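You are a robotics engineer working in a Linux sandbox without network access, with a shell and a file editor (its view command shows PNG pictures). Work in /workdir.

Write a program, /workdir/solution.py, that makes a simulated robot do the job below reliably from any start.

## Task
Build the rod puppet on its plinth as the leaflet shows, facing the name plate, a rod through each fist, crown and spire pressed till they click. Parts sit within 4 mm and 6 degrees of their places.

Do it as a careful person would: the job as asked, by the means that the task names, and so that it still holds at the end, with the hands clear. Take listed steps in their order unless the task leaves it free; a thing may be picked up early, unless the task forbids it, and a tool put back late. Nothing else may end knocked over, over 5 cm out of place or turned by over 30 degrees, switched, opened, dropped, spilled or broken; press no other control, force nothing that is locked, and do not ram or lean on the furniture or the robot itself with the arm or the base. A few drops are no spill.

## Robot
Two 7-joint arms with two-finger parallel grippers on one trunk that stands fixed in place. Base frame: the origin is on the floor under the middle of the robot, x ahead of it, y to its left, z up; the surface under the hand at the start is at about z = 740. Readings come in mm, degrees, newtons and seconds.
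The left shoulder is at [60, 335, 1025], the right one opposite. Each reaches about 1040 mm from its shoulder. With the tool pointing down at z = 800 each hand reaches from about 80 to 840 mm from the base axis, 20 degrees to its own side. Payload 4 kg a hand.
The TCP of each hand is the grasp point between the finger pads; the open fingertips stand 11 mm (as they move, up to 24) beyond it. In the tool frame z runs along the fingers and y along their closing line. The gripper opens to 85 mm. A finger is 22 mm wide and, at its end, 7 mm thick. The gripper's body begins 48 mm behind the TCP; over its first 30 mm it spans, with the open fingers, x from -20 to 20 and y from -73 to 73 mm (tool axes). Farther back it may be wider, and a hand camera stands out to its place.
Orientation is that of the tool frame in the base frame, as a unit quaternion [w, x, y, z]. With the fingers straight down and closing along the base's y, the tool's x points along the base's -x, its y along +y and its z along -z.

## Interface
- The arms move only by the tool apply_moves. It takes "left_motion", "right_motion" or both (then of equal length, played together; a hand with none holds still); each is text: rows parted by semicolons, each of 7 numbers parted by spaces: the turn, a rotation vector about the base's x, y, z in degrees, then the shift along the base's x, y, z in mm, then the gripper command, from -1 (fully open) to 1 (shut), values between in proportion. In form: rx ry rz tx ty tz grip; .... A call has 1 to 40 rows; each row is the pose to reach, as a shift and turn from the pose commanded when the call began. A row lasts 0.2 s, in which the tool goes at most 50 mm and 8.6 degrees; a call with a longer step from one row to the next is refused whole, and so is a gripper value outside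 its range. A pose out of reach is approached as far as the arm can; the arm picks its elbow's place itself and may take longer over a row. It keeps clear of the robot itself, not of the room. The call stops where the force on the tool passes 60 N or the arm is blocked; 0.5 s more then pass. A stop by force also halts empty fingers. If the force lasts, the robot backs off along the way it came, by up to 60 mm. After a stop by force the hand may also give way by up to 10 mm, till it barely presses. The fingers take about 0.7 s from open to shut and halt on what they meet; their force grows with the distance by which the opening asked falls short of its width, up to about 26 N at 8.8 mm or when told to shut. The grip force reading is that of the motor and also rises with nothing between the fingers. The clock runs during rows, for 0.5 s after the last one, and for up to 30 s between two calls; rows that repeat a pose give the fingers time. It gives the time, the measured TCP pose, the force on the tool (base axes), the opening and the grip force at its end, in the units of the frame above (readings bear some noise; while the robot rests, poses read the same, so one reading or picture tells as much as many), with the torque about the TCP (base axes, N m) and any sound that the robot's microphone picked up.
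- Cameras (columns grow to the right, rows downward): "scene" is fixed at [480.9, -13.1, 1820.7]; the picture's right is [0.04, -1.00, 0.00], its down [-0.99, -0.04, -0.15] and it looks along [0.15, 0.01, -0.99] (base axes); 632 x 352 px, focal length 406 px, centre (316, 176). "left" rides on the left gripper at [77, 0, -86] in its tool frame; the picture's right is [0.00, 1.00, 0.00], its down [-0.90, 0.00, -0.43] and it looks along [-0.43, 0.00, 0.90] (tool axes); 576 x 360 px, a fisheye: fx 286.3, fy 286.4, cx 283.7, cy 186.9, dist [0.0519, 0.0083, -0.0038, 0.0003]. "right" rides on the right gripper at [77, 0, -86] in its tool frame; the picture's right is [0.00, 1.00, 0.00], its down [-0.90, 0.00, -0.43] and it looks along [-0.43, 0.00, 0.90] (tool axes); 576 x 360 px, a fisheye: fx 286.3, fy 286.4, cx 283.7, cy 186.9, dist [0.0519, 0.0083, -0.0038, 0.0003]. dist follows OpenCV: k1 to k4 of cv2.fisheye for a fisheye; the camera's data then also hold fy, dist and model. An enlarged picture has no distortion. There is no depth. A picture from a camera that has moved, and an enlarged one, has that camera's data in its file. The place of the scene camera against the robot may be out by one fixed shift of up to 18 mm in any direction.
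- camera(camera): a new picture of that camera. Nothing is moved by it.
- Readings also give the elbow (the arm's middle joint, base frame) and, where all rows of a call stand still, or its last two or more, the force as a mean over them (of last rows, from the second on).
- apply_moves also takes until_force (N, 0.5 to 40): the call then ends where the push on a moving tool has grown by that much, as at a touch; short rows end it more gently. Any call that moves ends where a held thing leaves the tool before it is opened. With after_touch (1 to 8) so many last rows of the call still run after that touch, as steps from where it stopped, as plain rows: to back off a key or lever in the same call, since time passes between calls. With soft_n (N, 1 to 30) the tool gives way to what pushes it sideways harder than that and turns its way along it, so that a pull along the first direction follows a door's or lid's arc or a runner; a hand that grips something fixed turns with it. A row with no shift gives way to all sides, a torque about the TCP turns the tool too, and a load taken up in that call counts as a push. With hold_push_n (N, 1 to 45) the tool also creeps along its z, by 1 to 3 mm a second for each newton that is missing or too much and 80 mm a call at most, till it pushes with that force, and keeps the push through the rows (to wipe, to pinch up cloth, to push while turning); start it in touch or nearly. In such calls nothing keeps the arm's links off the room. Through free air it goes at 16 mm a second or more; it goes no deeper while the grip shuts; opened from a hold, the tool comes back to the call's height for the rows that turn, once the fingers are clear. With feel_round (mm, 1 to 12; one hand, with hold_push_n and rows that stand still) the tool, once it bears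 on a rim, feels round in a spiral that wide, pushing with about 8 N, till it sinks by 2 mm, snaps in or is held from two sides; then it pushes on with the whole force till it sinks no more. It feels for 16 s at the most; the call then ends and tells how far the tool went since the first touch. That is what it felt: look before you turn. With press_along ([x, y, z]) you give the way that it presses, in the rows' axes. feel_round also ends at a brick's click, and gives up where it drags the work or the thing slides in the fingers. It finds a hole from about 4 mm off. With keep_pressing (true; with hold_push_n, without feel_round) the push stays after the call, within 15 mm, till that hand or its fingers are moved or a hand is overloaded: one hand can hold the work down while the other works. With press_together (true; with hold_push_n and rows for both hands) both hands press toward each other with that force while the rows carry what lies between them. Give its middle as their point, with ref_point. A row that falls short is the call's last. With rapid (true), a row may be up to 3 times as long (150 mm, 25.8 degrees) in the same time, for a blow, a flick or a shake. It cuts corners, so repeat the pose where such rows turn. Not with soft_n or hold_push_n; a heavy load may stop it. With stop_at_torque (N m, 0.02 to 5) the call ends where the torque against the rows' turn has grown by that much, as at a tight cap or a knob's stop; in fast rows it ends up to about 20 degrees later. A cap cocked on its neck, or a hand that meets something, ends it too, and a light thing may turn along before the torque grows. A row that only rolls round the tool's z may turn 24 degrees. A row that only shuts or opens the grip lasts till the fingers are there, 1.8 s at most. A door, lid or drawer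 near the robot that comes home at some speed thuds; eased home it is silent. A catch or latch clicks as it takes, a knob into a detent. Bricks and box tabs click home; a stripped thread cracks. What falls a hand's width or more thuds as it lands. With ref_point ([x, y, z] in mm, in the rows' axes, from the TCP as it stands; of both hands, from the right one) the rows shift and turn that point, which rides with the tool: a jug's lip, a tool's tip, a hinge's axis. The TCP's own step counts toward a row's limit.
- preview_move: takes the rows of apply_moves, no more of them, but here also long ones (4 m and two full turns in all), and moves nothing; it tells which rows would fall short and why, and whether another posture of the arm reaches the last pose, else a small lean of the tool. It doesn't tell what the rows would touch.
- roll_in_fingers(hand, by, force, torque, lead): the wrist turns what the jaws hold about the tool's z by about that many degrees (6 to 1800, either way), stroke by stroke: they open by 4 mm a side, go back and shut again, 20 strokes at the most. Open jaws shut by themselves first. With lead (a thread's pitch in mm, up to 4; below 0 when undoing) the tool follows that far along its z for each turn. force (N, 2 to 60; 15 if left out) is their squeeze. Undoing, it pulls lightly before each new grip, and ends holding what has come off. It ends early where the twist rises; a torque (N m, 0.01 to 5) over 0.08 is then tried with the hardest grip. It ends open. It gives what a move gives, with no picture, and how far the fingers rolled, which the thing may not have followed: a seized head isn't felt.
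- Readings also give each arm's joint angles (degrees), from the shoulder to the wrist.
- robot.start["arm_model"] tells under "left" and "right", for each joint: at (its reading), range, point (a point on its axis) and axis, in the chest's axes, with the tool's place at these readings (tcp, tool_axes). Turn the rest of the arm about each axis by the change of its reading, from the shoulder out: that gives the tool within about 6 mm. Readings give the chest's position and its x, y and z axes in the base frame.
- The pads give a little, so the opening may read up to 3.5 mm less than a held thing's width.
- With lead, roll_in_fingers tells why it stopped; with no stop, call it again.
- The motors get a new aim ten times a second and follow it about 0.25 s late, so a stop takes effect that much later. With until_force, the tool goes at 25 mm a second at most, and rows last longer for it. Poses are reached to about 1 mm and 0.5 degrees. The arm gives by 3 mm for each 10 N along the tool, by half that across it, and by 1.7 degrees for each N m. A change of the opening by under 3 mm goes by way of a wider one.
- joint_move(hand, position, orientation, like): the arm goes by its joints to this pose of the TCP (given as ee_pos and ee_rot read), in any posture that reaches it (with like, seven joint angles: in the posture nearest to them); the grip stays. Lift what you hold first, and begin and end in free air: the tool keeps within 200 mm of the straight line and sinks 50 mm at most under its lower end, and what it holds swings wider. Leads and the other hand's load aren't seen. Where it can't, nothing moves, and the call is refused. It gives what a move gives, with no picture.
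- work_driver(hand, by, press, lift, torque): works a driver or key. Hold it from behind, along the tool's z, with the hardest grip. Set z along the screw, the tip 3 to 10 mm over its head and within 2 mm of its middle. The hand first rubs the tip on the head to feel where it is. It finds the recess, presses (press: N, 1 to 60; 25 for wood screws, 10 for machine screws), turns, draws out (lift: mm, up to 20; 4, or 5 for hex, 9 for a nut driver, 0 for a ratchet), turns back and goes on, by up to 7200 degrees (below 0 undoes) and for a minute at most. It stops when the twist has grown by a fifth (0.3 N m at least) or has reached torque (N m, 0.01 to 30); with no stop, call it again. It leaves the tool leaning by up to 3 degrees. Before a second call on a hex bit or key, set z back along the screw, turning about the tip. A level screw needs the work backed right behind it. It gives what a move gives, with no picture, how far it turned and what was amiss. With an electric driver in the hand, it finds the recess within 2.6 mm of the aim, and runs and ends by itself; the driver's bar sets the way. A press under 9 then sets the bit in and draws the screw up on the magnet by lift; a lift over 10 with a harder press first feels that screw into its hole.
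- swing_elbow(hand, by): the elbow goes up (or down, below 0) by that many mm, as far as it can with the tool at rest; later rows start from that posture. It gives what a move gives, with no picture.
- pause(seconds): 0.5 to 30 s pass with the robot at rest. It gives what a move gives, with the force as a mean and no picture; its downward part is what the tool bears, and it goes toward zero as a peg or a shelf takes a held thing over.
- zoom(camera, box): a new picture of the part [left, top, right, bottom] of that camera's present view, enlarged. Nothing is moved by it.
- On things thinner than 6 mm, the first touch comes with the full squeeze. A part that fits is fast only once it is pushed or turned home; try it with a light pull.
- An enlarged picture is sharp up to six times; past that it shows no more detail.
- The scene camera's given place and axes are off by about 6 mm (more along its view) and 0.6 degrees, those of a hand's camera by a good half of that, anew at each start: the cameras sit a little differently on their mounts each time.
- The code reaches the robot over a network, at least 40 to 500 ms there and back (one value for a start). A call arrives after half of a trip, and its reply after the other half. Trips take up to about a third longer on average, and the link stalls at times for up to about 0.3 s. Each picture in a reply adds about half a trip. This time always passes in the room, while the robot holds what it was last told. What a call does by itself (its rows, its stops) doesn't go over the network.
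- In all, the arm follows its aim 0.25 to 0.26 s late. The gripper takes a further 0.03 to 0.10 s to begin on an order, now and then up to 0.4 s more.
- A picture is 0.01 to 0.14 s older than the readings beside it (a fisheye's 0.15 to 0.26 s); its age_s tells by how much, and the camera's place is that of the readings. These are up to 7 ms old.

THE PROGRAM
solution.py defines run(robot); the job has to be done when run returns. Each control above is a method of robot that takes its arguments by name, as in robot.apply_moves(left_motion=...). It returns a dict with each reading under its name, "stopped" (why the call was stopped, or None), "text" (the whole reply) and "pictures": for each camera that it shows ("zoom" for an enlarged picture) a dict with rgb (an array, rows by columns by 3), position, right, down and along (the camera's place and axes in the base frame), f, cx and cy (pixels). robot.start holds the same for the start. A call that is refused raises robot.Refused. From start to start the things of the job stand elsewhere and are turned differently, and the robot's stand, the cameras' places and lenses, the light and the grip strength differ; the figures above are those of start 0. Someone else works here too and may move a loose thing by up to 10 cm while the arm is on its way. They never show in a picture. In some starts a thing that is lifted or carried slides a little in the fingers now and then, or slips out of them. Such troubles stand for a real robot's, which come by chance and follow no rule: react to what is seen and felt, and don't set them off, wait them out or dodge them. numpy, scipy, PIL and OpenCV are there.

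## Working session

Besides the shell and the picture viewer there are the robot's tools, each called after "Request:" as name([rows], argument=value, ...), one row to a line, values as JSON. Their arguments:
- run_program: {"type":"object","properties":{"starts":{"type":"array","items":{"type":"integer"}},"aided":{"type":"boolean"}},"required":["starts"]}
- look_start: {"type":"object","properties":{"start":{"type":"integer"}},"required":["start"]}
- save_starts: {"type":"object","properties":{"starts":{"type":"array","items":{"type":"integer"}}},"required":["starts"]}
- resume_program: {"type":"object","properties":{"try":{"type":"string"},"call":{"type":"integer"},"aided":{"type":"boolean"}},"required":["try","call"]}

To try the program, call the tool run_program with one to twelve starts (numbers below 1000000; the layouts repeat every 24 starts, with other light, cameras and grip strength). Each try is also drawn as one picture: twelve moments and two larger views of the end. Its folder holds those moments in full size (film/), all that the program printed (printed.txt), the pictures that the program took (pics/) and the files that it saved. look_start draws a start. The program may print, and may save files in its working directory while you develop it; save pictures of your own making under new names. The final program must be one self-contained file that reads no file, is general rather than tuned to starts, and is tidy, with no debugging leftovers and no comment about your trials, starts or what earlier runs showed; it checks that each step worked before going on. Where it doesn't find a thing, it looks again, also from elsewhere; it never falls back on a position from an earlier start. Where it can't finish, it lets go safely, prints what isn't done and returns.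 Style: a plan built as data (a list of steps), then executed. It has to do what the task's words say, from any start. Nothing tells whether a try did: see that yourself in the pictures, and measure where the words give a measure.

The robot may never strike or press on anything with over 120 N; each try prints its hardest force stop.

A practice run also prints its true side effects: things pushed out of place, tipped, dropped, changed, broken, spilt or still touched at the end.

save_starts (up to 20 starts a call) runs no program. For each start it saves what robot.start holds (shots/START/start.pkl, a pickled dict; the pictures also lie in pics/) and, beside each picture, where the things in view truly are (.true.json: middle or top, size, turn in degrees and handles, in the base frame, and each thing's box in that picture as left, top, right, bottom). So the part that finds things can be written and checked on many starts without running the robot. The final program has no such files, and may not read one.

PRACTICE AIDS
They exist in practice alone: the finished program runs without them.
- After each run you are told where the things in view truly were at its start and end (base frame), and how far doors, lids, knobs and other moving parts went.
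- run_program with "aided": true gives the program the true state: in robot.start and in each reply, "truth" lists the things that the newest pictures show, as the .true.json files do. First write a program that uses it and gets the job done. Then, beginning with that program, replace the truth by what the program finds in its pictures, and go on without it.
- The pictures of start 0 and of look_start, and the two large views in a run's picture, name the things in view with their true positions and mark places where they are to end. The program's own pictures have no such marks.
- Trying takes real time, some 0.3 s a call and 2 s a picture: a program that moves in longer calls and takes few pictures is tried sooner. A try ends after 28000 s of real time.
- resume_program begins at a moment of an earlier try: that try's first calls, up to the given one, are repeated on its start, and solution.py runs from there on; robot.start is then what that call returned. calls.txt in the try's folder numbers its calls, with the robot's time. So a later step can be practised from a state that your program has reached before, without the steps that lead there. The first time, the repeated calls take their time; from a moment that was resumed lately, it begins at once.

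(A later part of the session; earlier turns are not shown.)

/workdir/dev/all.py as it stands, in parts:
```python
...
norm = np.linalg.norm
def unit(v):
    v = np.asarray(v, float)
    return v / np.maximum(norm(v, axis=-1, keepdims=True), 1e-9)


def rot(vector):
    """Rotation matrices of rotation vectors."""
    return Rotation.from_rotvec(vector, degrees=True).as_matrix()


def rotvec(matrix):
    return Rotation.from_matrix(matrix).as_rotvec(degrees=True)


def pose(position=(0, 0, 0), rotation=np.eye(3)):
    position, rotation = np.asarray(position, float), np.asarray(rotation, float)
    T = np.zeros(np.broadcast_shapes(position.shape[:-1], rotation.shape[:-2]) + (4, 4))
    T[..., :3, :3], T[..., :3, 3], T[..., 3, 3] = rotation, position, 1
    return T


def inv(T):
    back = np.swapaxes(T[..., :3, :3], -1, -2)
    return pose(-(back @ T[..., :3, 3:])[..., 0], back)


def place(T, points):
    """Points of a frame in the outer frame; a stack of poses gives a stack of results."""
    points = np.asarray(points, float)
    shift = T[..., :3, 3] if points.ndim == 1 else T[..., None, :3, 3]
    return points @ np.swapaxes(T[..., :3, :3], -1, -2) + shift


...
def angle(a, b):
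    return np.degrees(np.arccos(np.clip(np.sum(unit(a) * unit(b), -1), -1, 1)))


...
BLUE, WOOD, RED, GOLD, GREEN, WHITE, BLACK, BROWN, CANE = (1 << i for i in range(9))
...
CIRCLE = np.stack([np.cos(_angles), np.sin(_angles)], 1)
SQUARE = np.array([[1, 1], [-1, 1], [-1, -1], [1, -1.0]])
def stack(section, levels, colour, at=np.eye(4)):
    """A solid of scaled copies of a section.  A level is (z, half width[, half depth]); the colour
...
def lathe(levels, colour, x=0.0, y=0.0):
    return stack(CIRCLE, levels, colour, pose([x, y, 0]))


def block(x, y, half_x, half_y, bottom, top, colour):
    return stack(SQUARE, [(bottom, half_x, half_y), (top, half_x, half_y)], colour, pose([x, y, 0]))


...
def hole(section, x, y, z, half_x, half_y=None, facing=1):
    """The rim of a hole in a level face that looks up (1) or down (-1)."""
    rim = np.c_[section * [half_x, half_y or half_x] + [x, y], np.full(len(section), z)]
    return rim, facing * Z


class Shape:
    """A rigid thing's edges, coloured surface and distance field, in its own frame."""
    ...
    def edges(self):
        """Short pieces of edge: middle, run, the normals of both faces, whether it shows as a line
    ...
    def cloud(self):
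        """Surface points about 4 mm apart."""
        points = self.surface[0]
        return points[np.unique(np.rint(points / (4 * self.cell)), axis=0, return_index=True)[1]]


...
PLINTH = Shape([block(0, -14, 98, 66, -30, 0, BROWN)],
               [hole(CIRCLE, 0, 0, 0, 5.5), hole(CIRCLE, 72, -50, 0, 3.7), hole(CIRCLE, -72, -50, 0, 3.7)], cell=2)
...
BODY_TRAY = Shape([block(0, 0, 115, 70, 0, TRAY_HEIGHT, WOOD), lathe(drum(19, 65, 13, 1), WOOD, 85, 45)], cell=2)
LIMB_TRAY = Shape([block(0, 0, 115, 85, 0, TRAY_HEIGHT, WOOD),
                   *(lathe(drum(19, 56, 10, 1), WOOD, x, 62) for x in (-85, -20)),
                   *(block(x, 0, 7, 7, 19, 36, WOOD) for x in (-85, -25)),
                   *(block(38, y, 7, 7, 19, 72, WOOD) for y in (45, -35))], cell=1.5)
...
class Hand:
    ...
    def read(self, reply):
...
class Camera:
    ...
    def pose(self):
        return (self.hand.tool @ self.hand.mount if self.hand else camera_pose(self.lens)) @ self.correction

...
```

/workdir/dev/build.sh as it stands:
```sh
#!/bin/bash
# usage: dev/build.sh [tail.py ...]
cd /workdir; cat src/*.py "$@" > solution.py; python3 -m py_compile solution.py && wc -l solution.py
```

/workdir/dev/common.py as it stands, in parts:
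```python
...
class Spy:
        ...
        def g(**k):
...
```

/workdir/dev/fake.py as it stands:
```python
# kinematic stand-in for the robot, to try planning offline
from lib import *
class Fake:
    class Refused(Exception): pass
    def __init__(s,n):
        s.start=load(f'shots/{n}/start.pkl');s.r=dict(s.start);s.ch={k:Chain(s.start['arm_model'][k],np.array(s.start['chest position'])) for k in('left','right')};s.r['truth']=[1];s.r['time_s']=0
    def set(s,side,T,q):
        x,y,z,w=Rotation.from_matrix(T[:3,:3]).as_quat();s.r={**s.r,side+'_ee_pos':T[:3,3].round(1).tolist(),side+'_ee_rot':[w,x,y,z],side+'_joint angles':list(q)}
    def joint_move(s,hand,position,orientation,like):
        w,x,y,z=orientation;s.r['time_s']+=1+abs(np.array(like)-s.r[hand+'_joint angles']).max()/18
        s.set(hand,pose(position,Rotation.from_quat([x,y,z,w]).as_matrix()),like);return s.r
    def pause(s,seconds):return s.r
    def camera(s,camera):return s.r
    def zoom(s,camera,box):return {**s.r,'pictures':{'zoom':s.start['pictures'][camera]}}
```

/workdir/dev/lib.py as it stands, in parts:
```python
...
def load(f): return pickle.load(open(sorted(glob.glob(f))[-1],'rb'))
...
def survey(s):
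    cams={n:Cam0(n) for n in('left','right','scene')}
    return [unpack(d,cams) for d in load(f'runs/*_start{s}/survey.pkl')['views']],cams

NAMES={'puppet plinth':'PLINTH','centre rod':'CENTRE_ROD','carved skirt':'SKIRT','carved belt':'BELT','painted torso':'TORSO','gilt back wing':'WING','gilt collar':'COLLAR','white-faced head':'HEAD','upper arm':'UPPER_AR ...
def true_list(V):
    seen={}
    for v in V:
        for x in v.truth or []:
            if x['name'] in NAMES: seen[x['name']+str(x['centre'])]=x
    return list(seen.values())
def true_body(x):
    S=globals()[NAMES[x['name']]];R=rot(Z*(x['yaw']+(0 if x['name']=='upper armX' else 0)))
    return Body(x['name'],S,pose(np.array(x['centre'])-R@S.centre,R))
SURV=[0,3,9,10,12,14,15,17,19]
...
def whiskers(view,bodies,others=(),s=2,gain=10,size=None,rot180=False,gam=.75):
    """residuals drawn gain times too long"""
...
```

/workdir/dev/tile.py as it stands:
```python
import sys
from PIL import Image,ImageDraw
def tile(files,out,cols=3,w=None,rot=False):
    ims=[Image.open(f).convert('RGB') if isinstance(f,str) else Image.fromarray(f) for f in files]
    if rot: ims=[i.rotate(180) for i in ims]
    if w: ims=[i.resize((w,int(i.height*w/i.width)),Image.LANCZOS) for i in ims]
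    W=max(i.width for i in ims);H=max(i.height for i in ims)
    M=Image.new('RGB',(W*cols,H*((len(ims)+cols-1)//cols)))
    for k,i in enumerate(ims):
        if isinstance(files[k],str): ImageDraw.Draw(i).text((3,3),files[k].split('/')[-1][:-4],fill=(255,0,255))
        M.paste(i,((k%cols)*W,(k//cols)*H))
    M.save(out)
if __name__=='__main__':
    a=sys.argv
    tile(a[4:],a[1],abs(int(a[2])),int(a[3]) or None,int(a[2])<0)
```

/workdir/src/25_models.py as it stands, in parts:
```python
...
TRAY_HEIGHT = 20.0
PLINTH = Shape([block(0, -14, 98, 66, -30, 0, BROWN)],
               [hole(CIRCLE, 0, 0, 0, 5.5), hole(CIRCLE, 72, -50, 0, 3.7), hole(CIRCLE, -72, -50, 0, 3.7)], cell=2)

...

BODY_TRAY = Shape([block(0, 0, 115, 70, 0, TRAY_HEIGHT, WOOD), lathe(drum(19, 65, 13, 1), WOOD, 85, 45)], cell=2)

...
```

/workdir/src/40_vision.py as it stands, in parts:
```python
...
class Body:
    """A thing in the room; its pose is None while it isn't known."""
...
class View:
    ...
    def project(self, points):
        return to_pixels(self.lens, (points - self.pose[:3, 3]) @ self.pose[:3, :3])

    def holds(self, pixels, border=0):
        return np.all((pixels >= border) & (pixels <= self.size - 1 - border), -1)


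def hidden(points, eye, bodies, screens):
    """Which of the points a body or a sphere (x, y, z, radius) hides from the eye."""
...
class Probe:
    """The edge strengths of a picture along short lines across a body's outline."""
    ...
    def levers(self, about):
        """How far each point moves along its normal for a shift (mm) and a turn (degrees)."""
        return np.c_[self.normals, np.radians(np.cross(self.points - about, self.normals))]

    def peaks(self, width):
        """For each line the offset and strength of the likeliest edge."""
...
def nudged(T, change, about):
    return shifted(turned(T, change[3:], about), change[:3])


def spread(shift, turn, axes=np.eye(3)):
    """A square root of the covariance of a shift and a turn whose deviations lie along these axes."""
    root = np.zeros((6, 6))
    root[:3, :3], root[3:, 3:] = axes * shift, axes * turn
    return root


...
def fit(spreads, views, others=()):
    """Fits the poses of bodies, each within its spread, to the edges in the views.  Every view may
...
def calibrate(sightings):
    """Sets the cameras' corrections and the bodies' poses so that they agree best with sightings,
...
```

View /workdir/dev/t.png

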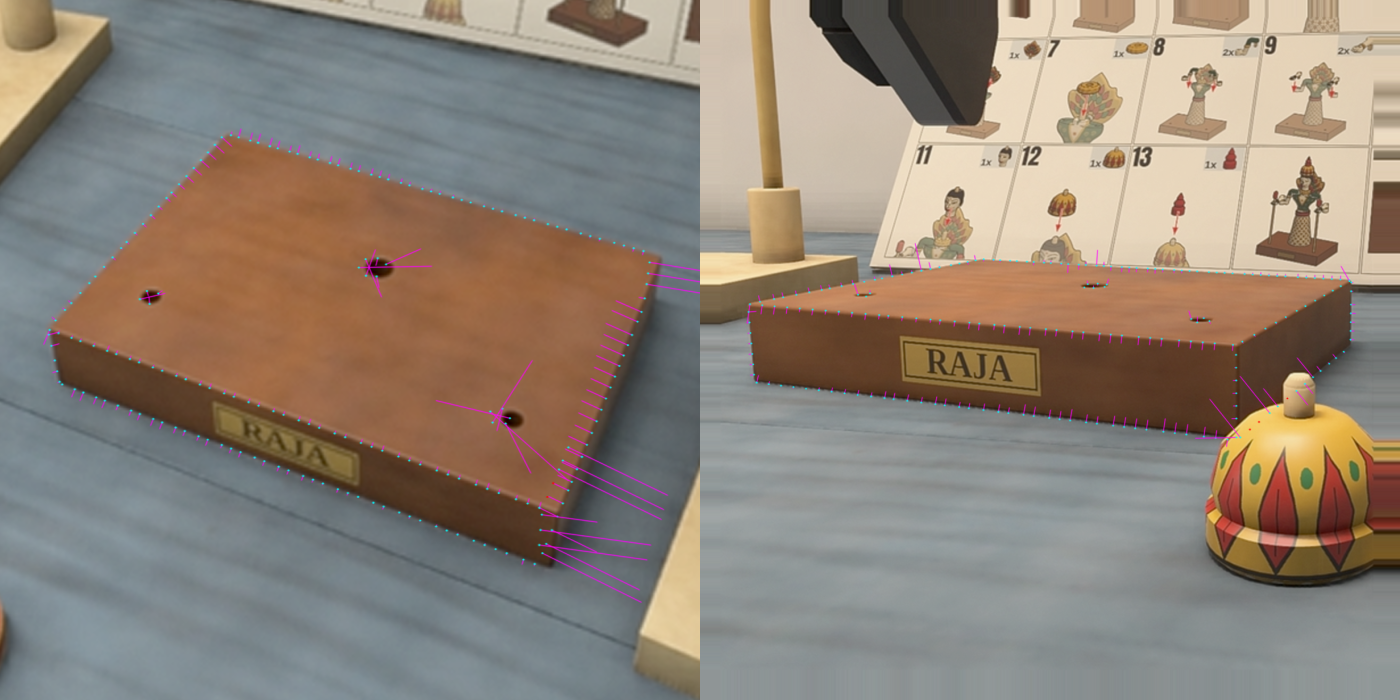

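```bash
cd /workdir && cat > dev/t4.py <<'E'
# calibrates the survey data with the truth's help and stores bodies' poses
from lib import *
out={}
for s in SURV:
    V,cams=survey(s);T=true_list(V);B=[true_body(x) for x in T if x['tilt']<5]
    P=next(b for b in B if 'plinth' in b.name)
    for it in range(3):
        sight=[]
        for v in V:
            v.pose=v.given@v.camera.correction
            if not v.tag.startswith(('mid','tile1','full')): continue
            b=Body('p',PLINTH,P.pose);o=[x for x in B if x is not P]
            if it==0 and v.camera.name=='scene':
                for k in range(2): fit({b:spread([9,9,7],[.7,.7,.7])},[v],o)
            k=[4,1.5,1][it];f=fit({b:spread([k]*3,[k/4]*3)},[v],o)[b]
            sight.append((P,v,b.pose,f))
        tr=calibrate(sight)
    for v in V: v.pose=v.given@v.camera.correction
    Z_=[v for v in V if not v.tag.startswith('full')];d=[]
    for b in B:
        c=b.centre;f=fit({b:spread([1,1,.7],[.5,.5,1.5])},Z_,B)[b];d.append((b.centre-c,f.match))
    print(s,tr.round(1),np.array([x[0] for x in d]).mean(0),np.array([x[0] for x in d]).std(0),np.array([x[1] for x in d]),flush=True)
    out[s]=dict(cams={n:c.correction for n,c in cams.items()},bodies=[(b.name,b.pose) for b in B])
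pickle.dump(out,open('dev/survey_poses.pkl','wb'))
E
cat >> dev/lib.py <<'E'
def survey2(s):
    V,cams=survey(s);d=pickle.load(open('/workdir/dev/survey_poses.pkl','rb'))[s]
    for n,c in cams.items(): c.correction=d['cams'][n]
    for v in V: v.pose=v.given@v.camera.correction
    return V,cams,[Body(n,globals()[NAMES[n]],T) for n,T in d['bodies']]
E
time python3 dev/t4.py
```

```text
0 [0.9 0.4 0.8 0.9 0.7 0.5 0.7 0.8 0.9 0.9 0.9 1.  0.7 0.9 1.  1. ] [-0.23  0.17  0.63] [0.49 0.53 0.41] [0.99 0.72 0.91 0.79 0.8  0.8  0.92 0.76 0.82 0.87 0.75 0.78 0.77 0.81 0.68]
3 [0.9 0.6 0.8 0.7 0.6 0.3 0.4 0.9 1.  0.7 1.  0.8 0.8 0.8 1.  1. ] [ 0.55 -0.08  0.89] [0.81 1.14 0.64] [0.95 0.63 0.85 0.76 0.72 0.79 0.8  0.69 0.81 0.64 0.72 0.69 0.8  0.68]
9 [0.9 0.8 0.9 0.9 0.9 0.9 0.6 1.  0.7 0.8 0.9 0.9 0.9 0.7 1.  1. ] [0.43 0.41 0.95] [0.8  0.65 0.65] [0.97 0.67 0.87 0.79 0.74 0.78 0.88 0.71 0.82 0.85 0.59 0.86 0.81 0.72 0.79 0.76]
10 [0.9 0.4 0.5 0.4 0.9 0.8 0.7 0.9 0.8 0.8 0.9 0.8 0.8 0.9 1.  1. ] [-0.32  0.11  0.63] [0.51 0.42 0.46] [0.91 0.77 0.88 0.82 0.76 0.84 0.92 0.72 0.78 0.66 0.81 0.76 0.74 0.79 0.74]
12 [0.8 0.8 0.8 0.4 0.6 0.5 0.7 0.7 0.5 0.9 0.6 0.9 0.8 0.9 1.  1. ] [-0.51  0.21  0.43] [0.63 0.51 0.35] [0.97 0.7  0.91 0.79 0.78 0.79 0.9  0.77 0.86 0.91 0.7  0.91 0.82 0.79 0.76]
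14 [0.9 0.7 0.9 0.5 0.5 0.3 0.6 0.9 0.8 0.8 0.8 0.7 0.9 0.9 1.  1. ] [-0.15  0.32  0.75] [0.83 0.92 0.39] [0.96 0.71 0.81 0.84 0.73 0.83 0.93 0.72 0.77 0.67 0.72 0.67 0.79 0.69]
15 [0.9 0.8 0.8 0.8 0.9 0.6 0.9 0.8 1.  0.7 0.4 0.9 0.9 0.8 1.  1. ] [0.7  0.22 0.35] [0.53 0.74 0.36] [0.96 0.8  0.9  0.83 0.82 0.84 0.94 0.82 0.82 0.72 0.79 0.75 0.81 0.73]
17 [0.9 0.5 0.9 0.9 0.3 0.2 0.7 0.8 1.  0.8 1.  0.9 0.7 0.9 1.  1. ] [-0.71  0.66  1.06] [0.63 0.98 0.86] [1.   0.74 0.88 0.78 0.77 0.79 0.88 0.71 0.68 0.58 0.72 0.73 0.68]
19 [1.  0.4 0.8 0.8 0.9 0.9 0.7 0.8 0.9 0.9 0.6 0.9 0.8 0.8 1.  1. ] [0.4  0.76 0.56] [0.55 0.58 0.37] [0.97 0.69 0.92 0.82 0.76 0.79 0.74 0.72 0.75 0.67 0.66 0.65 0.67 0.68]
real	6m16.363s
user	8m12.406s
sys	0m1.984s
```

```bash
cd /workdir && sed -i '1i import os;os.environ["OMP_NUM_THREADS"]=os.environ["OPENBLAS_NUM_THREADS"]="1"' dev/lib.py && cat > dev/refine.py <<'E'
from lib import *
import lib,re
from scipy.spatial import cKDTree
PAT=re.compile(r'(-?\d+\.?\d*)~([a-zA-Z]\w*)?')
def refine(text,groups,iters=5,prior=1.5,widths=(1.2,.8,.5,.4,.3),sp=([1,1,1],[1,1,2]),free_views=False,verbose=True):
    """text: Shape expression with 12.3~ or 12.3~name; groups: list of (body, views, others)"""
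    keys=[];vals=[];idx=[]
    for k,m in enumerate(PAT.finditer(text)):
        key=m.group(2) or k
        if key not in keys: keys.append(key);vals.append(float(m.group(1)))
        idx.append(keys.index(key))
    v0=np.array(vals);v=v0.copy()
    def src(v,nd=8):
        it=iter(idx);return PAT.sub(lambda m:('%.*f'%(nd,v[next(it)])).rstrip('0').rstrip('.'),text)
    def make(v):
        S=eval(src(v),vars(lib));S.cell*=.99871;return S
    for it in range(iters):
        w=widths[min(it,len(widths)-1)]
        S=make(v+1e-3*np.sin(np.arange(len(v))+1));mid=S.edges[0];tree=cKDTree(mid);D=[]
        for k in range(len(v)):
            m=make(v+1e-3*np.sin(np.arange(len(v))+1)+1e-5*(np.arange(len(v))==k)).edges[0]
            if len(m)!=len(mid): m=m[cKDTree(m).query(mid)[1]]
            d=(m-mid)/1e-5;d[norm(d,axis=1)>50]=0;D.append(d)
        D=np.array(D);n=len(v);H=np.eye(n)/prior**2;g=(v0-v)/prior**2;keep=[];res=[]
        for b,views,others in groups:
            b.shape=S
            m=6+(6*len(views) if free_views else 2*len(views));A=np.zeros((n+m,n+m));r=np.zeros(n+m)
            sg=np.r_[sp[0],sp[1],np.tile([2,2,3,.3,.3,.3] if free_views else [.03,.03],len(views))];A[n:,n:]=np.diag(sg**-2.)
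            for k,view in enumerate(views):
                p=Probe(b,view,[b,*[o for o in others if o is not b]],3*w)
                if len(p.points)<5: continue
                tol=max(w,1.5*p.blur);o,t=p.peaks(tol);J=np.zeros((len(o),n+m))
                near=tree.query(place(inv(b.pose),p.points))[1]
                J[:,:n]=np.einsum('kpi,pi->pk',D[:,near],p.normals@b.pose[:3,:3]);J[:,n:n+6]=p.levers(b.centre)
                L=p.levers(view.pose[:3,3]);R=view.pose[:3,:3]
                if free_views: J[:,n+6+6*k:n+12+6*k]=-L
                else: J[:,n+6+2*k:n+8+2*k]=-(L[:,3:]@R)[:,:2]
                wt=t/(1+(o/tol)**2)**2*p.piece/6/p.blur**2
                A+=J.T@(J*wt[:,None]);r+=J.T@(o*wt);res+=list(o[t>.5])
            K=np.linalg.inv(A[n:,n:]);H+=A[:n,:n]-A[:n,n:]@K@A[n:,:n];g+=r[:n]-A[:n,n:]@K@r[n:];keep.append((K,A[n:,:n],r[n:]))
        dv=np.linalg.solve(H,g);v+=dv
        for (b,views,_),(K,B,r) in zip(groups,keep):
            x=K@(r-B@dv);b.pose=nudged(b.pose,x[:6],b.centre)
            for k,view in enumerate(views):
                if free_views: view.pose=nudged(view.pose,x[6+6*k:12+6*k],view.pose[:3,3])
        if verbose: print('  iter',it,'median |res|',np.median(np.abs(res)).round(3),len(res),flush=True)
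    S=eval(src(v,1),vars(lib))
    for b,_,_ in groups: b.shape=S
    sd=np.sqrt(np.diag(np.linalg.inv(H)))
    print(src(v,1));print('  unsure:',[(keys[k],round(v[k],1),round(sd[k],1)) for k in range(n) if sd[k]>.4],'size',S.high-S.low)
    return S,src(v,1)
def sees(v,b,frac=.8): 
    P=b.shape.cloud[::10];P=place(b.pose,P);return np.mean(v.holds(v.project(P))&((P-v.pose[:3,3])@v.pose[:3,2]>0))>frac
E
cat > dev/m2.py <<'E'
from refine import *
def rectv(v,T,xr,yr,s,z=0):
    xs=np.arange(xr[0],xr[1],1/s);ys=np.arange(yr[1],yr[0],-1/s)
    P=place(T,np.stack(np.broadcast_arrays(xs[None],ys[:,None],z*1.),-1).reshape(-1,3)).reshape(len(ys),len(xs),3)
    im=cv2.remap(v.rgb,v.project(P).astype('f4'),None,cv2.INTER_CUBIC);g=im.copy()
    for x in range(int(np.ceil(xr[0]/20))*20,xr[1],20): g[:,int((x-xr[0])*s)]=(0,255,255);cv2.putText(im,str(x),(int((x-xr[0])*s)-8,10),0,.3,(255,0,0))
    for y in range(int(np.ceil(yr[0]/20))*20,yr[1],20): g[min(len(ys)-1,int((yr[1]-y)*s))]=(0,255,255);cv2.putText(im,str(y),(0,int((yr[1]-y)*s)),0,.3,(255,0,0))
    return cv2.addWeighted(im,.75,g,.25,0)
V,cams,B=survey2(9);N={b.name:b for b in B};ims=[]
for nm,side,xr,yr in(('centre rod','left',(-220,60),(-150,60)),('hand rod','right',(-50,230),(-165,45))):
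    b=[b for b in B if b.name==nm][0];yaw=true_body(next(x for x in true_list(V) if x['name']==nm)).pose[:3,:3];T=pose([*b.pose[:2,3],740],yaw)
    for o in B:
        if norm(o.centre-b.centre)<220: print(o.name,(inv(T)@o.pose)[:3,3],rotvec((inv(T)@o.pose)[:3,:3]))
    v=next(v for v in V if v.tag=='side1' and v.camera.name==side);ims.append(rectv(v,T,xr,yr,2.5,20))
tile(ims,'dev/t.png',2)
E
python3 dev/m2.py
```

```text
centre rod [ 0.    0.   19.81] [ 0.23 -0.   -0.02]
painted torso [-146.44  -78.78   21.83] [-0.09  0.34 -0.44]
gilt back wing [-150.14    0.93   21.17] [-0.17 -0.1  -0.26]
white-faced head [-40.75 -79.61  21.64] [-0.08 -0.2   0.23]
upper arm [123.34 -14.39  73.33] [ 0.09  1.3  -0.91]
forearm [  0.3  -60.72  38.73] [ 1.29 -0.29 -0.53]
hand rod [ 0.    0.   19.56] [-0.38  0.28 -0.01]
upper arm [123.12 -95.03  73.28] [-0.05  1.5  -0.66]
forearm [ 60.59 -60.98  38.31] [ 0.74 -0.2  -1.04]
hand rod [64.7   0.67 19.64] [-0.4   0.08 -0.  ]
```

View /workdir/dev/t.png

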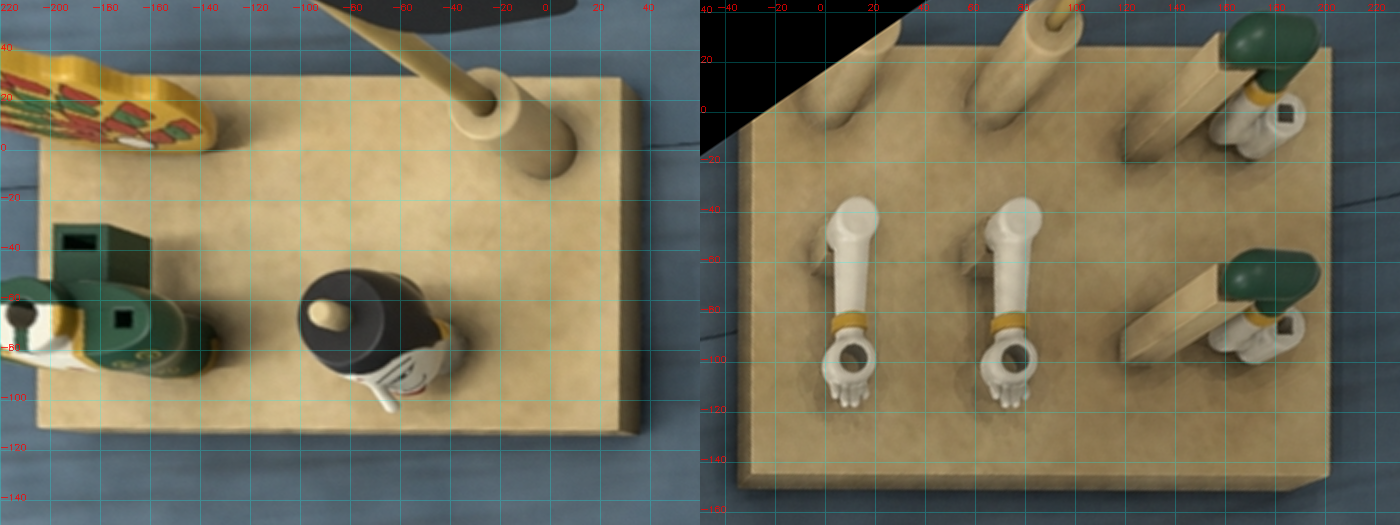

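```bash
cd /workdir && cat > dev/m2.py <<'E'
from refine import *
V,cams,B=survey2(10);ims=[]
for n,t in(('scene','full'),('left','full3')):
    v=next(v for v in V if v.tag==t and v.camera.name==n);im=cv2.resize(v.rgb,None,fx=1.25,fy=1.25,interpolation=cv2.INTER_CUBIC)
    for x in range(0,v.size[0],50): cv2.putText(im,str(x),(int(x*1.25),10),0,.35,(255,0,0));im[:14,int(x*1.25)]=(255,0,0);im[::10,int(x*1.25)]=(255,0,255)
    for y in range(0,v.size[1],50): cv2.putText(im,str(y),(0,int(y*1.25)),0,.35,(255,0,0));im[int(y*1.25),::10]=(255,0,255)
    ims.append(im)
tile(ims,'dev/t.png',2)
E
python3 dev/m2.py
```

```text
(no output)
```

View /workdir/dev/t.png

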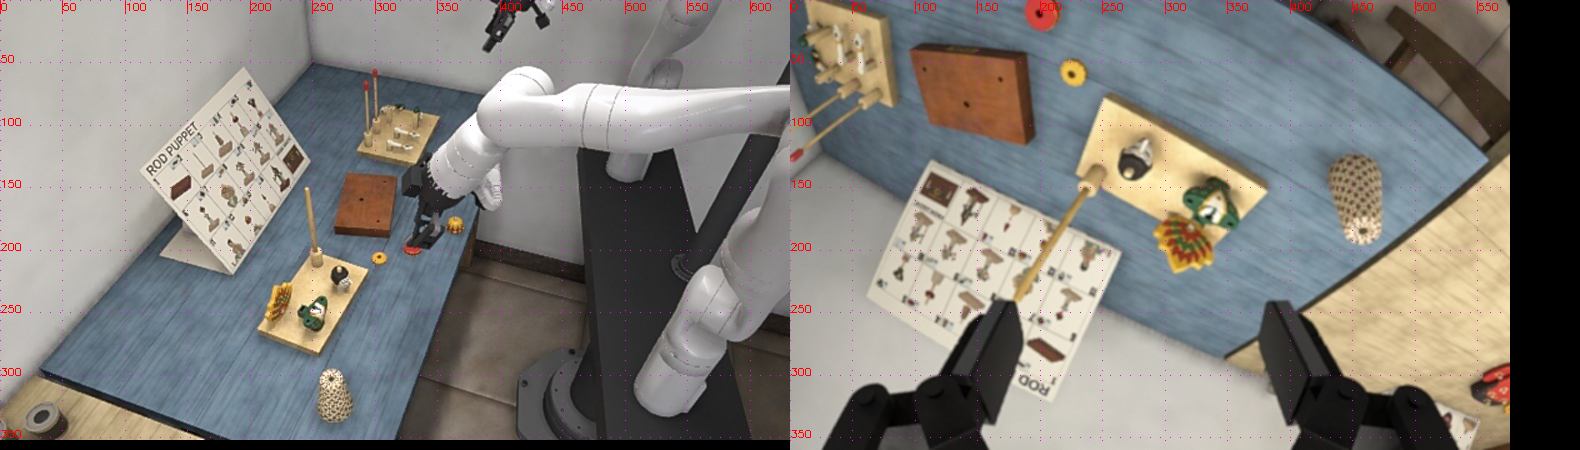

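```bash
cd /workdir && cat >> dev/lib.py <<'E'
from scipy.optimize import least_squares
def triangulate(views,pix,x0=(800,0,800)):
    return least_squares(lambda P:np.concatenate([v.project(P)-np.array(p) for v,p in zip(views,pix)]),np.array(x0,float)).x
E
cat > dev/m2.py <<'E'
from refine import *
V,cams,B=survey2(10)
vs=[next(v for v in V if v.tag==t and v.camera.name==n) for n,t in(('scene','full'),('left','full3'))]
C=np.array([triangulate(vs,p) for p in (((187,219),(265,203)),((248,130),(114,128)),((112,137),(209,322)),((196,54),(61,238)))]);print(C,norm(C[0]-C[1]),norm(C[0]-C[2]),angle(C[2]-C[0],Z))
for p in((128,205),(33,297),(250,51),(462,125),(490,345),(545,140),(597,340)):
    print(p,least_squares(lambda P:vs[0].project(np.r_[P,740])-np.array(p),np.array([600.,0])).x)
E
python3 dev/m2.py
```

```text
[[ 951.22  202.78  749.92]
 [ 893.88 -209.06  745.64]
 [1103.59  179.2  1005.29]
 [1038.22 -227.83 1008.19]] 415.83573314077364 298.30720490733506 31.121664765337865
(128, 205) [1143.22  178.18]
(33, 297) [1233.62  498.16]
(250, 51) [1035.1  -722.05]
(462, 125) [ 171.39 -376.06]
(490, 345) [143.17 421.97]
(545, 140) [ -99.91 -344.95]
(597, 340) [-98.67 365.8 ]
```

```bash
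cd /workdir && cat > dev/t5.py <<'E'
from refine import *
G={'b':[],'l':[],'p':[]}
for s in (9,10,14,19,0):
    V,cams,B=survey2(s);T=true_list(V);V=[v for v in V if v.camera.name!='scene' and not v.tag.startswith('full')]
    yaw=lambda n:rot(Z*(next(x for x in T if x['name']==n)['yaw']+(0)))
    rod=next(b for b in B if b.name=='centre rod');R=yaw('centre rod');b=Body('bt',BODY_TRAY,pose(np.r_[rod.pose[:2,3],740]-R@[88,40,0],R))
    G['b'].append((b,[v for v in V if sees(v,b,.5)],[o for o in B if norm(o.centre-b.centre)<200]))
    R=yaw('hand rod');c=np.mean([o.pose[:2,3] for o in B if o.name=='hand rod'],0);b=Body('lt',LIMB_TRAY,pose(np.r_[c,740]-R@[-52.5,60,0],R))
    G['l'].append((b,[v for v in V if sees(v,b,.5)],[o for o in B if norm(o.centre-b.centre)<200]))
    b=next(o for o in B if 'plinth' in o.name);G['p'].append((b,[v for v in V if sees(v,b,.8)],[o for o in B if norm(o.centre-b.centre)<200]))
sp=([2,2,.2],[.1,.1,1])
refine('Shape([block(0, 0, 115~, 70~, 0~, 20~, WOOD), lathe([(19, 11.5~r), (65~, 11.5~r)], WOOD, 88~, 40~)], cell=2)',G['b'],sp=sp)
refine('''Shape([block(0, 0, 115~, 85~, 0~, 20~, WOOD), lathe([(19, 9.5~r), (56~h, 9.5~r)], WOOD, -85~, 60~y), lathe([(19, 9.5~r), (56~h, 9.5~r)], WOOD, -20~, 60~y),
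 block(-85~, 0~f, 7~w, 7~w, 19, 36~g, WOOD), block(-25~, 0~f, 7~w, 7~w, 19, 36~g, WOOD), block(38~x, 45~, 7~u, 7~u, 19, 71~k, WOOD), block(38~x, -35~, 7~u, 7~u, 19, 71~k, WOOD)], cell=1.5)''',G['l'],sp=sp)
refine('''Shape([stack(SQUARE, [(-30~, 98~x, 66~y), (-0.8~, 98~x, 66~y), (0, 97.2~, 65.2~)], BROWN, pose([0~, -14~, 0]))],
               [hole(CIRCLE, 0, 0, 0, 5.5~), hole(CIRCLE, 72~, -50~d, 0, 3.7~r), hole(CIRCLE, -72~, -50~d, 0, 3.7~r)], cell=2)''',G['p'],sp=sp)
print([ (g[0].pose[2,3].round(2)) for k in G for g in G[k]])
ims=[whiskers(G[k][0][1][i],[G[k][0][0]],G[k][0][2],3,size=450,gain=4) for k,i in(('b',-1),('l',-1),('p',1))];tile(ims,'dev/t.png',3)
E
time python3 dev/t5.py | sed 's/np.float64//g' | grep -v "iter [0-3]"
```

```text
  iter 4 median |res| 0.337 8031
Shape([block(0, 0, 115.1, 70, 1.7, 21.5, WOOD), lathe([(19, 12.9), (63.1, 12.9)], WOOD, 85.2, 42.1)], cell=2)
  unsure: [] size [230.2 140.   61.4]
  iter 4 median |res| 0.467 4902
Shape([block(0, 0, 115.2, 85, 1.8, 20.7, WOOD), lathe([(19, 10.4), (59.9, 10.4)], WOOD, -85, 62.1), lathe([(19, 10.4), (59.9, 10.4)], WOOD, -20.6, 62.1),
 block(-84.6, 0.2, 7, 7, 19, 38.3, WOOD), block(-24.8, 0.2, 7, 7, 19, 38.3, WOOD), block(38.2, 45.1, 6.8, 6.8, 19, 72.9, WOOD), block(38.2, -35, 6.8, 6.8, 19, 72.9, WOOD)], cell=1.5)
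  unsure: [] size [230.4 170.   71.1]
  iter 4 median |res| 0.228 12288
Shape([stack(SQUARE, [(-29.6, 98.1, 65.9), (-0.1, 98.1, 65.9), (0, 98.1, 66)], BROWN, pose([0.1, -14, 0]))],
               [hole(CIRCLE, 0, 0, 0, 5.4), hole(CIRCLE, 72.3, -50, 0, 3.5), hole(CIRCLE, -72.2, -50, 0, 3.5)], cell=2)
  unsure: [] size [196.2 132.   29.6]
[(740.44), (739.51), (740.59), (739.69), (739.87), (741.07), (739.85), (739.75), (739.81), (740.1), (772.24), (770.38), (770.76), (770.24), (770.91)]
real	0m51.851s
user	0m38.075s
sys	0m12.274s
```

View /workdir/dev/t.png

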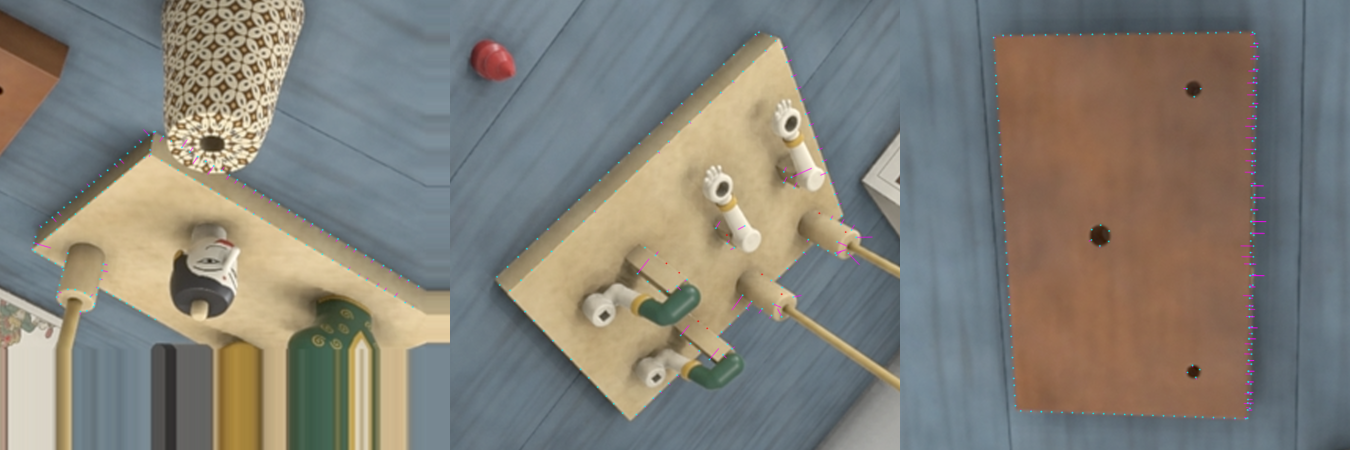

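```bash
cd /workdir && python3 - <<'E'
s=open('src/25_models.py').read()
s=s[:s.index("BODY_TRAY =")]+'''BODY_TRAY = Shape([block(0, 0, 115, 70, 0, TRAY_HEIGHT, WOOD), lathe([(19, 13), (62, 13)], WOOD, 85, 42)], cell=2)

LIMB_TRAY = Shape([block(0, 0, 115, 85, 0, TRAY_HEIGHT, WOOD),
                   *(lathe([(19, 10), (59, 10)], WOOD, x, 62) for x in (-85, -20)),
                   *(block(x, 0, 7, 7, 19, 37.5, WOOD) for x in (-85, -25)),
                   *(block(38, y, 7, 7, 19, 72, WOOD) for y in (45, -35))], cell=1.5)

LEAFLET = Shape([stack(SQUARE, [(0, 210, 2), (297, 210, 2)], WHITE, pose([0, 0, 6], rot(X * -30))),
                 block(0, 100, 210, 100, 0, 5, WHITE)], cell=5)
'''
s=s.replace("hole(CIRCLE, 0, 0, 0, 5.5), hole(CIRCLE, 72, -50, 0, 3.7), hole(CIRCLE, -72, -50, 0, 3.7)","hole(CIRCLE, 0, 0, 0, 5.4), hole(CIRCLE, 72, -50, 0, 3.5), hole(CIRCLE, -72, -50, 0, 3.5)")
open('src/25_models.py','w').write(s)
E
cat >> dev/lib.py <<'E'
def true_trays(T):
    g=lambda n:[x for x in T if x['name']==n]
    r=g('centre rod')[0];R=rot(Z*r['yaw']);a=Body('body tray',BODY_TRAY,pose(np.r_[r['centre'][:2],740]-R@[85,42,0],R))
    h=g('hand rod');R=rot(Z*h[0]['yaw']);c=np.mean([x['centre'][:2] for x in h],0)
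    return [a,Body('limb tray',LIMB_TRAY,pose(np.r_[c,740]-R@[-52.5,62,0],R))]
E
cat > dev/t6.py <<'E'
from lib import *
rows=[];rng=np.random.default_rng(0)
for s in SURV:
    V,cams,B=survey2(s);B+=true_trays(true_list(V))
    G=np.c_[rng.uniform([520,-520],[880,450],(500,2)),np.full(500,740.)]
    for v in V:
        if v.tag.startswith('full'): continue
        eye=v.pose[:3,3];img=cv2.GaussianBlur(v.rgb,(0,0),.8)
        def add(P,cls,name,N):
            u=v.project(P);ok=v.holds(u,2)&((P-eye)@v.pose[:3,2]>0);P,u,N=P[ok],u[ok],N[ok];cls=np.broadcast_to(cls,ok.shape)[ok]
            if not len(P): return
            ok=~hidden(P+N*3.5,eye,B,v.screens*[1,1,1,1.3]);u=np.rint(u[ok]).astype(int)
            for c,k,n in zip(img[u[:,1],u[:,0]],cls[ok],N[ok]): rows.append((s,v.camera.name,v.tag,name,k,*c,n[2]))
        add(G,BLUE,'table',np.tile(Z,(500,1)))
        for b in B:
            P,N,C=(x[:250] for x in b.shape.surface);P=place(b.pose,P);N=N@b.pose[:3,:3].T;f=np.sum(N*unit(eye-P),1)>.55
            add(P[f],C[f],b.name,N[f])
pickle.dump(rows,open('dev/colour_rows.pkl','wb'));print(len(rows))
E
time python3 dev/t6.py
cat > dev/t7.py <<'E'
from lib import *
rows=pickle.load(open('dev/colour_rows.pkl','rb'))
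S=np.array([r[0] for r in rows]);C=np.array([r[1] for r in rows]);TG=np.array([r[2] for r in rows]);NM=np.array([r[3] for r in rows]);K=np.array([r[4] for r in rows]);RGB=np.array([r[5:8] for r in rows],float)
L=np.log(RGB+8)
F=L.copy()
for s in SURV:
    o=[]
    for c in('left','right','scene'):
        m=(S==s)&(C==c);t=np.median(L[m&(K==BLUE)],0);F[m]=L[m]-t
        o.append(f"{np.exp(t).round()-8} {np.array([np.median(L[m&(K==BLUE)&(TG==g)].mean(1))-t.mean() for g in np.unique(TG[m])]).round(1)}")
    print(s,*o)
f=np.c_[F[:,0]-F[:,1],F[:,1]-F[:,2],F.mean(1)]
pickle.dump((S,C,NM,K,RGB,F),open('dev/colour_feat.pkl','wb'))
im=np.full((620,1500,3),128,'u1');o=np.random.default_rng(0).permutation(len(f))
col={BLUE:(0,90,255),WOOD:(255,190,120),RED:(255,0,0),GOLD:(255,255,0),GREEN:(0,200,0),WHITE:(255,255,255),BLACK:(0,0,0),BROWN:(120,50,0),CANE:(255,0,255)}
for k,c in col.items():
    i=o[K[o]==k][:2500]
    for x,y,z in f[i]:
        cv2.circle(im,(int(150+x*300),int(540-y*300)),1,c,-1);cv2.circle(im,(int(800+(x+y)*250),int(330-z*200)),1,c,-1)
    print(k,(K==k).sum(),np.median(f[K==k],0),(np.percentile(f[K==k],84,axis=0)-np.percentile(f[K==k],16,axis=0))/2)
tile([im],'dev/t.png',1)
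E
python3 dev/t7.py
```

```text
75508
0 [ 94. 108. 122.] [-0.1 -0.1  0.1  0.1  0. ] [ 99. 111. 122.] [ 0.1 -0.  -0.  -0.2 -0. ] [109. 125. 142.] [ 0.1 -0.  -0.1]
3 [112. 130. 147.] [-0.1 -0.1  0.1  0.   0.2] [101. 119. 134.] [ 0.1  0.1 -0.  -0.1 -0.1] [119. 138. 155.] [-0.  0. -0.]
9 [ 89. 106. 118.] [-0.1 -0.1  0.   0.   0.1] [ 81.  95. 104.] [-0.   0.   0.  -0.2  0. ] [ 82. 102. 111.] [ 0.  0. -0.]
10 [ 97. 112. 122.] [-0.1 -0.   0.   0.1  0.1] [ 93.  97. 100.] [ 0.   0.   0.  -0.1 -0. ] [100. 115. 128.] [ 0.1 -0.  -0.2]
12 [ 89. 102. 112.] [-0.  -0.1  0.1  0.1 -0. ] [103. 117. 125.] [ 0.1 -0.   0.  -0.  -0.1] [ 96. 112. 120.] [ 0.1 -0.  -0.1]
14 [101. 115. 118.] [-0.1 -0.  -0.   0.1  0.1] [ 88.  98. 100.] [ 0.1  0.1 -0.1 -0.1 -0.1] [ 99. 112. 115.] [ 0.1 -0.  -0.1]
15 [108. 125. 129.] [-0.2 -0.2  0.   0.   0.2] [ 91. 107. 113.] [ 0.2 -0.  -0.1 -0.1 -0. ] [ 95. 108. 109.] [ 0.  0. -0.]
17 [ 94. 115. 129.] [-0.  -0.   0.  -0.   0.1] [102. 123. 136.] [ 0.   0.1  0.  -0.2 -0. ] [ 83. 104. 120.] [ 0. -0. -0.]
19 [ 96. 108. 114.] [-0.1 -0.1  0.   0.   0.1] [84. 88. 89.] [ 0.1  0.   0.  -0.2 -0.1] [102. 109. 109.] [ 0.1 -0.  -0.1]
1 20756 [-0. -0.  0.] [0.02 0.01 0.15]
2 9003 [0.28 0.41 0.36] [0.02 0.03 0.19]
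4 9703 [ 0.99  0.15 -0.17] [0.27 0.05 0.38]
8 5994 [0.36 0.79 0.22] [0.04 0.22 0.25]
16 1033 [-0.07  0.4  -0.63] [0.17 0.12 0.28]
32 6542 [0.19 0.22 0.52] [0.03 0.05 0.26]
64 1993 [ 0.19  0.16 -0.56] [0.03 0.07 0.33]
128 7888 [ 0.56  0.44 -0.2 ] [0.04 0.08 0.12]
256 2780 [0.31 0.56 0.06] [0.03 0.08 0.25]
real	0m26.929s
user	0m23.937s
sys	0m3.083s
```

View /workdir/dev/t.png

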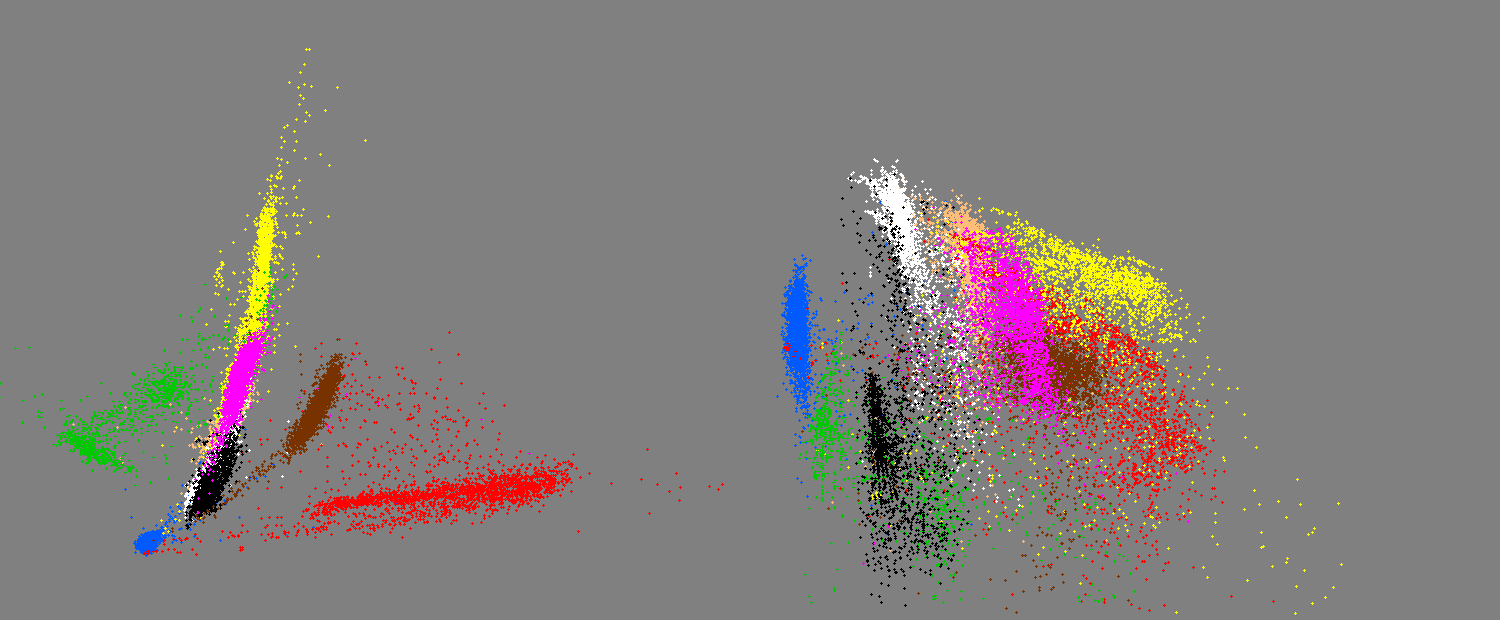

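```bash
cd /workdir
cat > dev/t8.py <<'E'
from lib import *
S,C,NM,K,RGB,F=pickle.load(open('dev/colour_feat.pkl','rb'))
f=np.c_[F[:,0]-F[:,1],F[:,1]-F[:,2],F.mean(1)]
def rob(x,q=3):
    m=np.median(x,0);Cv=np.diag(((np.percentile(x,75,0)-np.percentile(x,25,0))/1.35)**2)
    for _ in range(8):
        d=np.einsum('ni,ij,nj->n',x-m,np.linalg.inv(Cv),x-m);k=d<q*q+3;m=x[k].mean(0);Cv=np.cov(x[k].T)
    return m,Cv,k.mean()
for nm,k in dict(BLUE=1,WOOD=2,RED=4,GOLD=8,GREEN=16,WHITE=32,BLACK=64,BROWN=128,CANE=256).items():
    for n in np.unique(NM[K==k]):
        x=f[(K==k)&(NM==n)]
        if len(x)<40: continue
        m,Cv,sh=rob(x);sd=np.sqrt(np.diag(Cv));R=Cv/sd/sd[:,None];print(nm,n,len(x),m,sd,R[[0,0,1],[1,2,2]],round(sh,2))
E
python3 dev/t8.py
```

```text
BLUE table 20756 [-0. -0.  0.] [0.01 0.01 0.13] [ 0.31 -0.11  0.01] 0.9
WOOD body tray 4735 [0.28 0.4  0.44] [0.02 0.02 0.1 ] [ 0.68 -0.45 -0.48] 0.81
WOOD gilt crown 160 [0.29 0.47 0.34] [0.03 0.1  0.17] [ 0.9  -0.63 -0.5 ] 0.91
WOOD limb tray 3801 [0.28 0.42 0.27] [0.01 0.03 0.13] [ 0.63 -0.45 -0.44] 0.87
WOOD white-faced head 304 [0.23 0.35 0.44] [0.04 0.04 0.19] [ 0.76 -0.66 -0.58] 0.93
RED carved belt 5285 [0.87 0.15 0.1 ] [0.18 0.03 0.17] [ 0.84 -0.91 -0.78] 0.72
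RED crown spire 3841 [ 1.15  0.15 -0.51] [0.16 0.05 0.22] [ 0.84 -0.35 -0.33] 0.9
RED hand rod 577 [ 1.14  0.19 -0.38] [0.12 0.04 0.2 ] [ 0.66 -0.59 -0.72] 0.84
GOLD forearm 625 [0.34 0.65 0.16] [0.04 0.17 0.18] [ 0.93 -0.8  -0.68] 0.97
GOLD gilt back wing 359 [0.38 0.98 0.13] [0.03 0.15 0.16] [ 0.82 -0.83 -0.74] 0.82
GOLD gilt collar 4956 [0.35 0.8  0.26] [0.03 0.16 0.14] [ 0.81 -0.57 -0.58] 0.79
GOLD upper arm 54 [ 0.29  0.56 -0.09] [0.07 0.18 0.16] [ 0.88 -0.17 -0.35] 0.93
GREEN painted torso 514 [ 0.06  0.5  -0.84] [0.13 0.1  0.23] [ 0.81 -0.34 -0.53] 0.83
GREEN upper arm 519 [-0.19  0.32 -0.51] [0.06 0.05 0.17] [-0.06  0.34 -0.69] 0.89
WHITE forearm 6006 [0.19 0.21 0.55] [0.02 0.03 0.14] [ 0.85 -0.62 -0.67] 0.82
WHITE upper arm 242 [0.21 0.24 0.33] [0.02 0.03 0.2 ] [ 0.87 -0.62 -0.81] 0.89
WHITE white-faced head 294 [ 0.25  0.31 -0.01] [0.04 0.08 0.4 ] [ 0.92 -0.8  -0.78] 0.92
BLACK white-faced head 1993 [ 0.2   0.17 -0.51] [0.03 0.06 0.37] [ 0.77 -0.4  -0.05] 0.95
BROWN puppet plinth 7888 [ 0.56  0.44 -0.19] [0.04 0.07 0.1 ] [ 0.9  -0.44 -0.34] 0.91
CANE centre rod 1313 [0.31 0.57 0.02] [0.03 0.06 0.26] [ 0.81 -0.73 -0.5 ] 0.92
CANE hand rod 1467 [0.3  0.54 0.05] [0.03 0.07 0.19] [ 0.77 -0.55 -0.36] 0.96
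```

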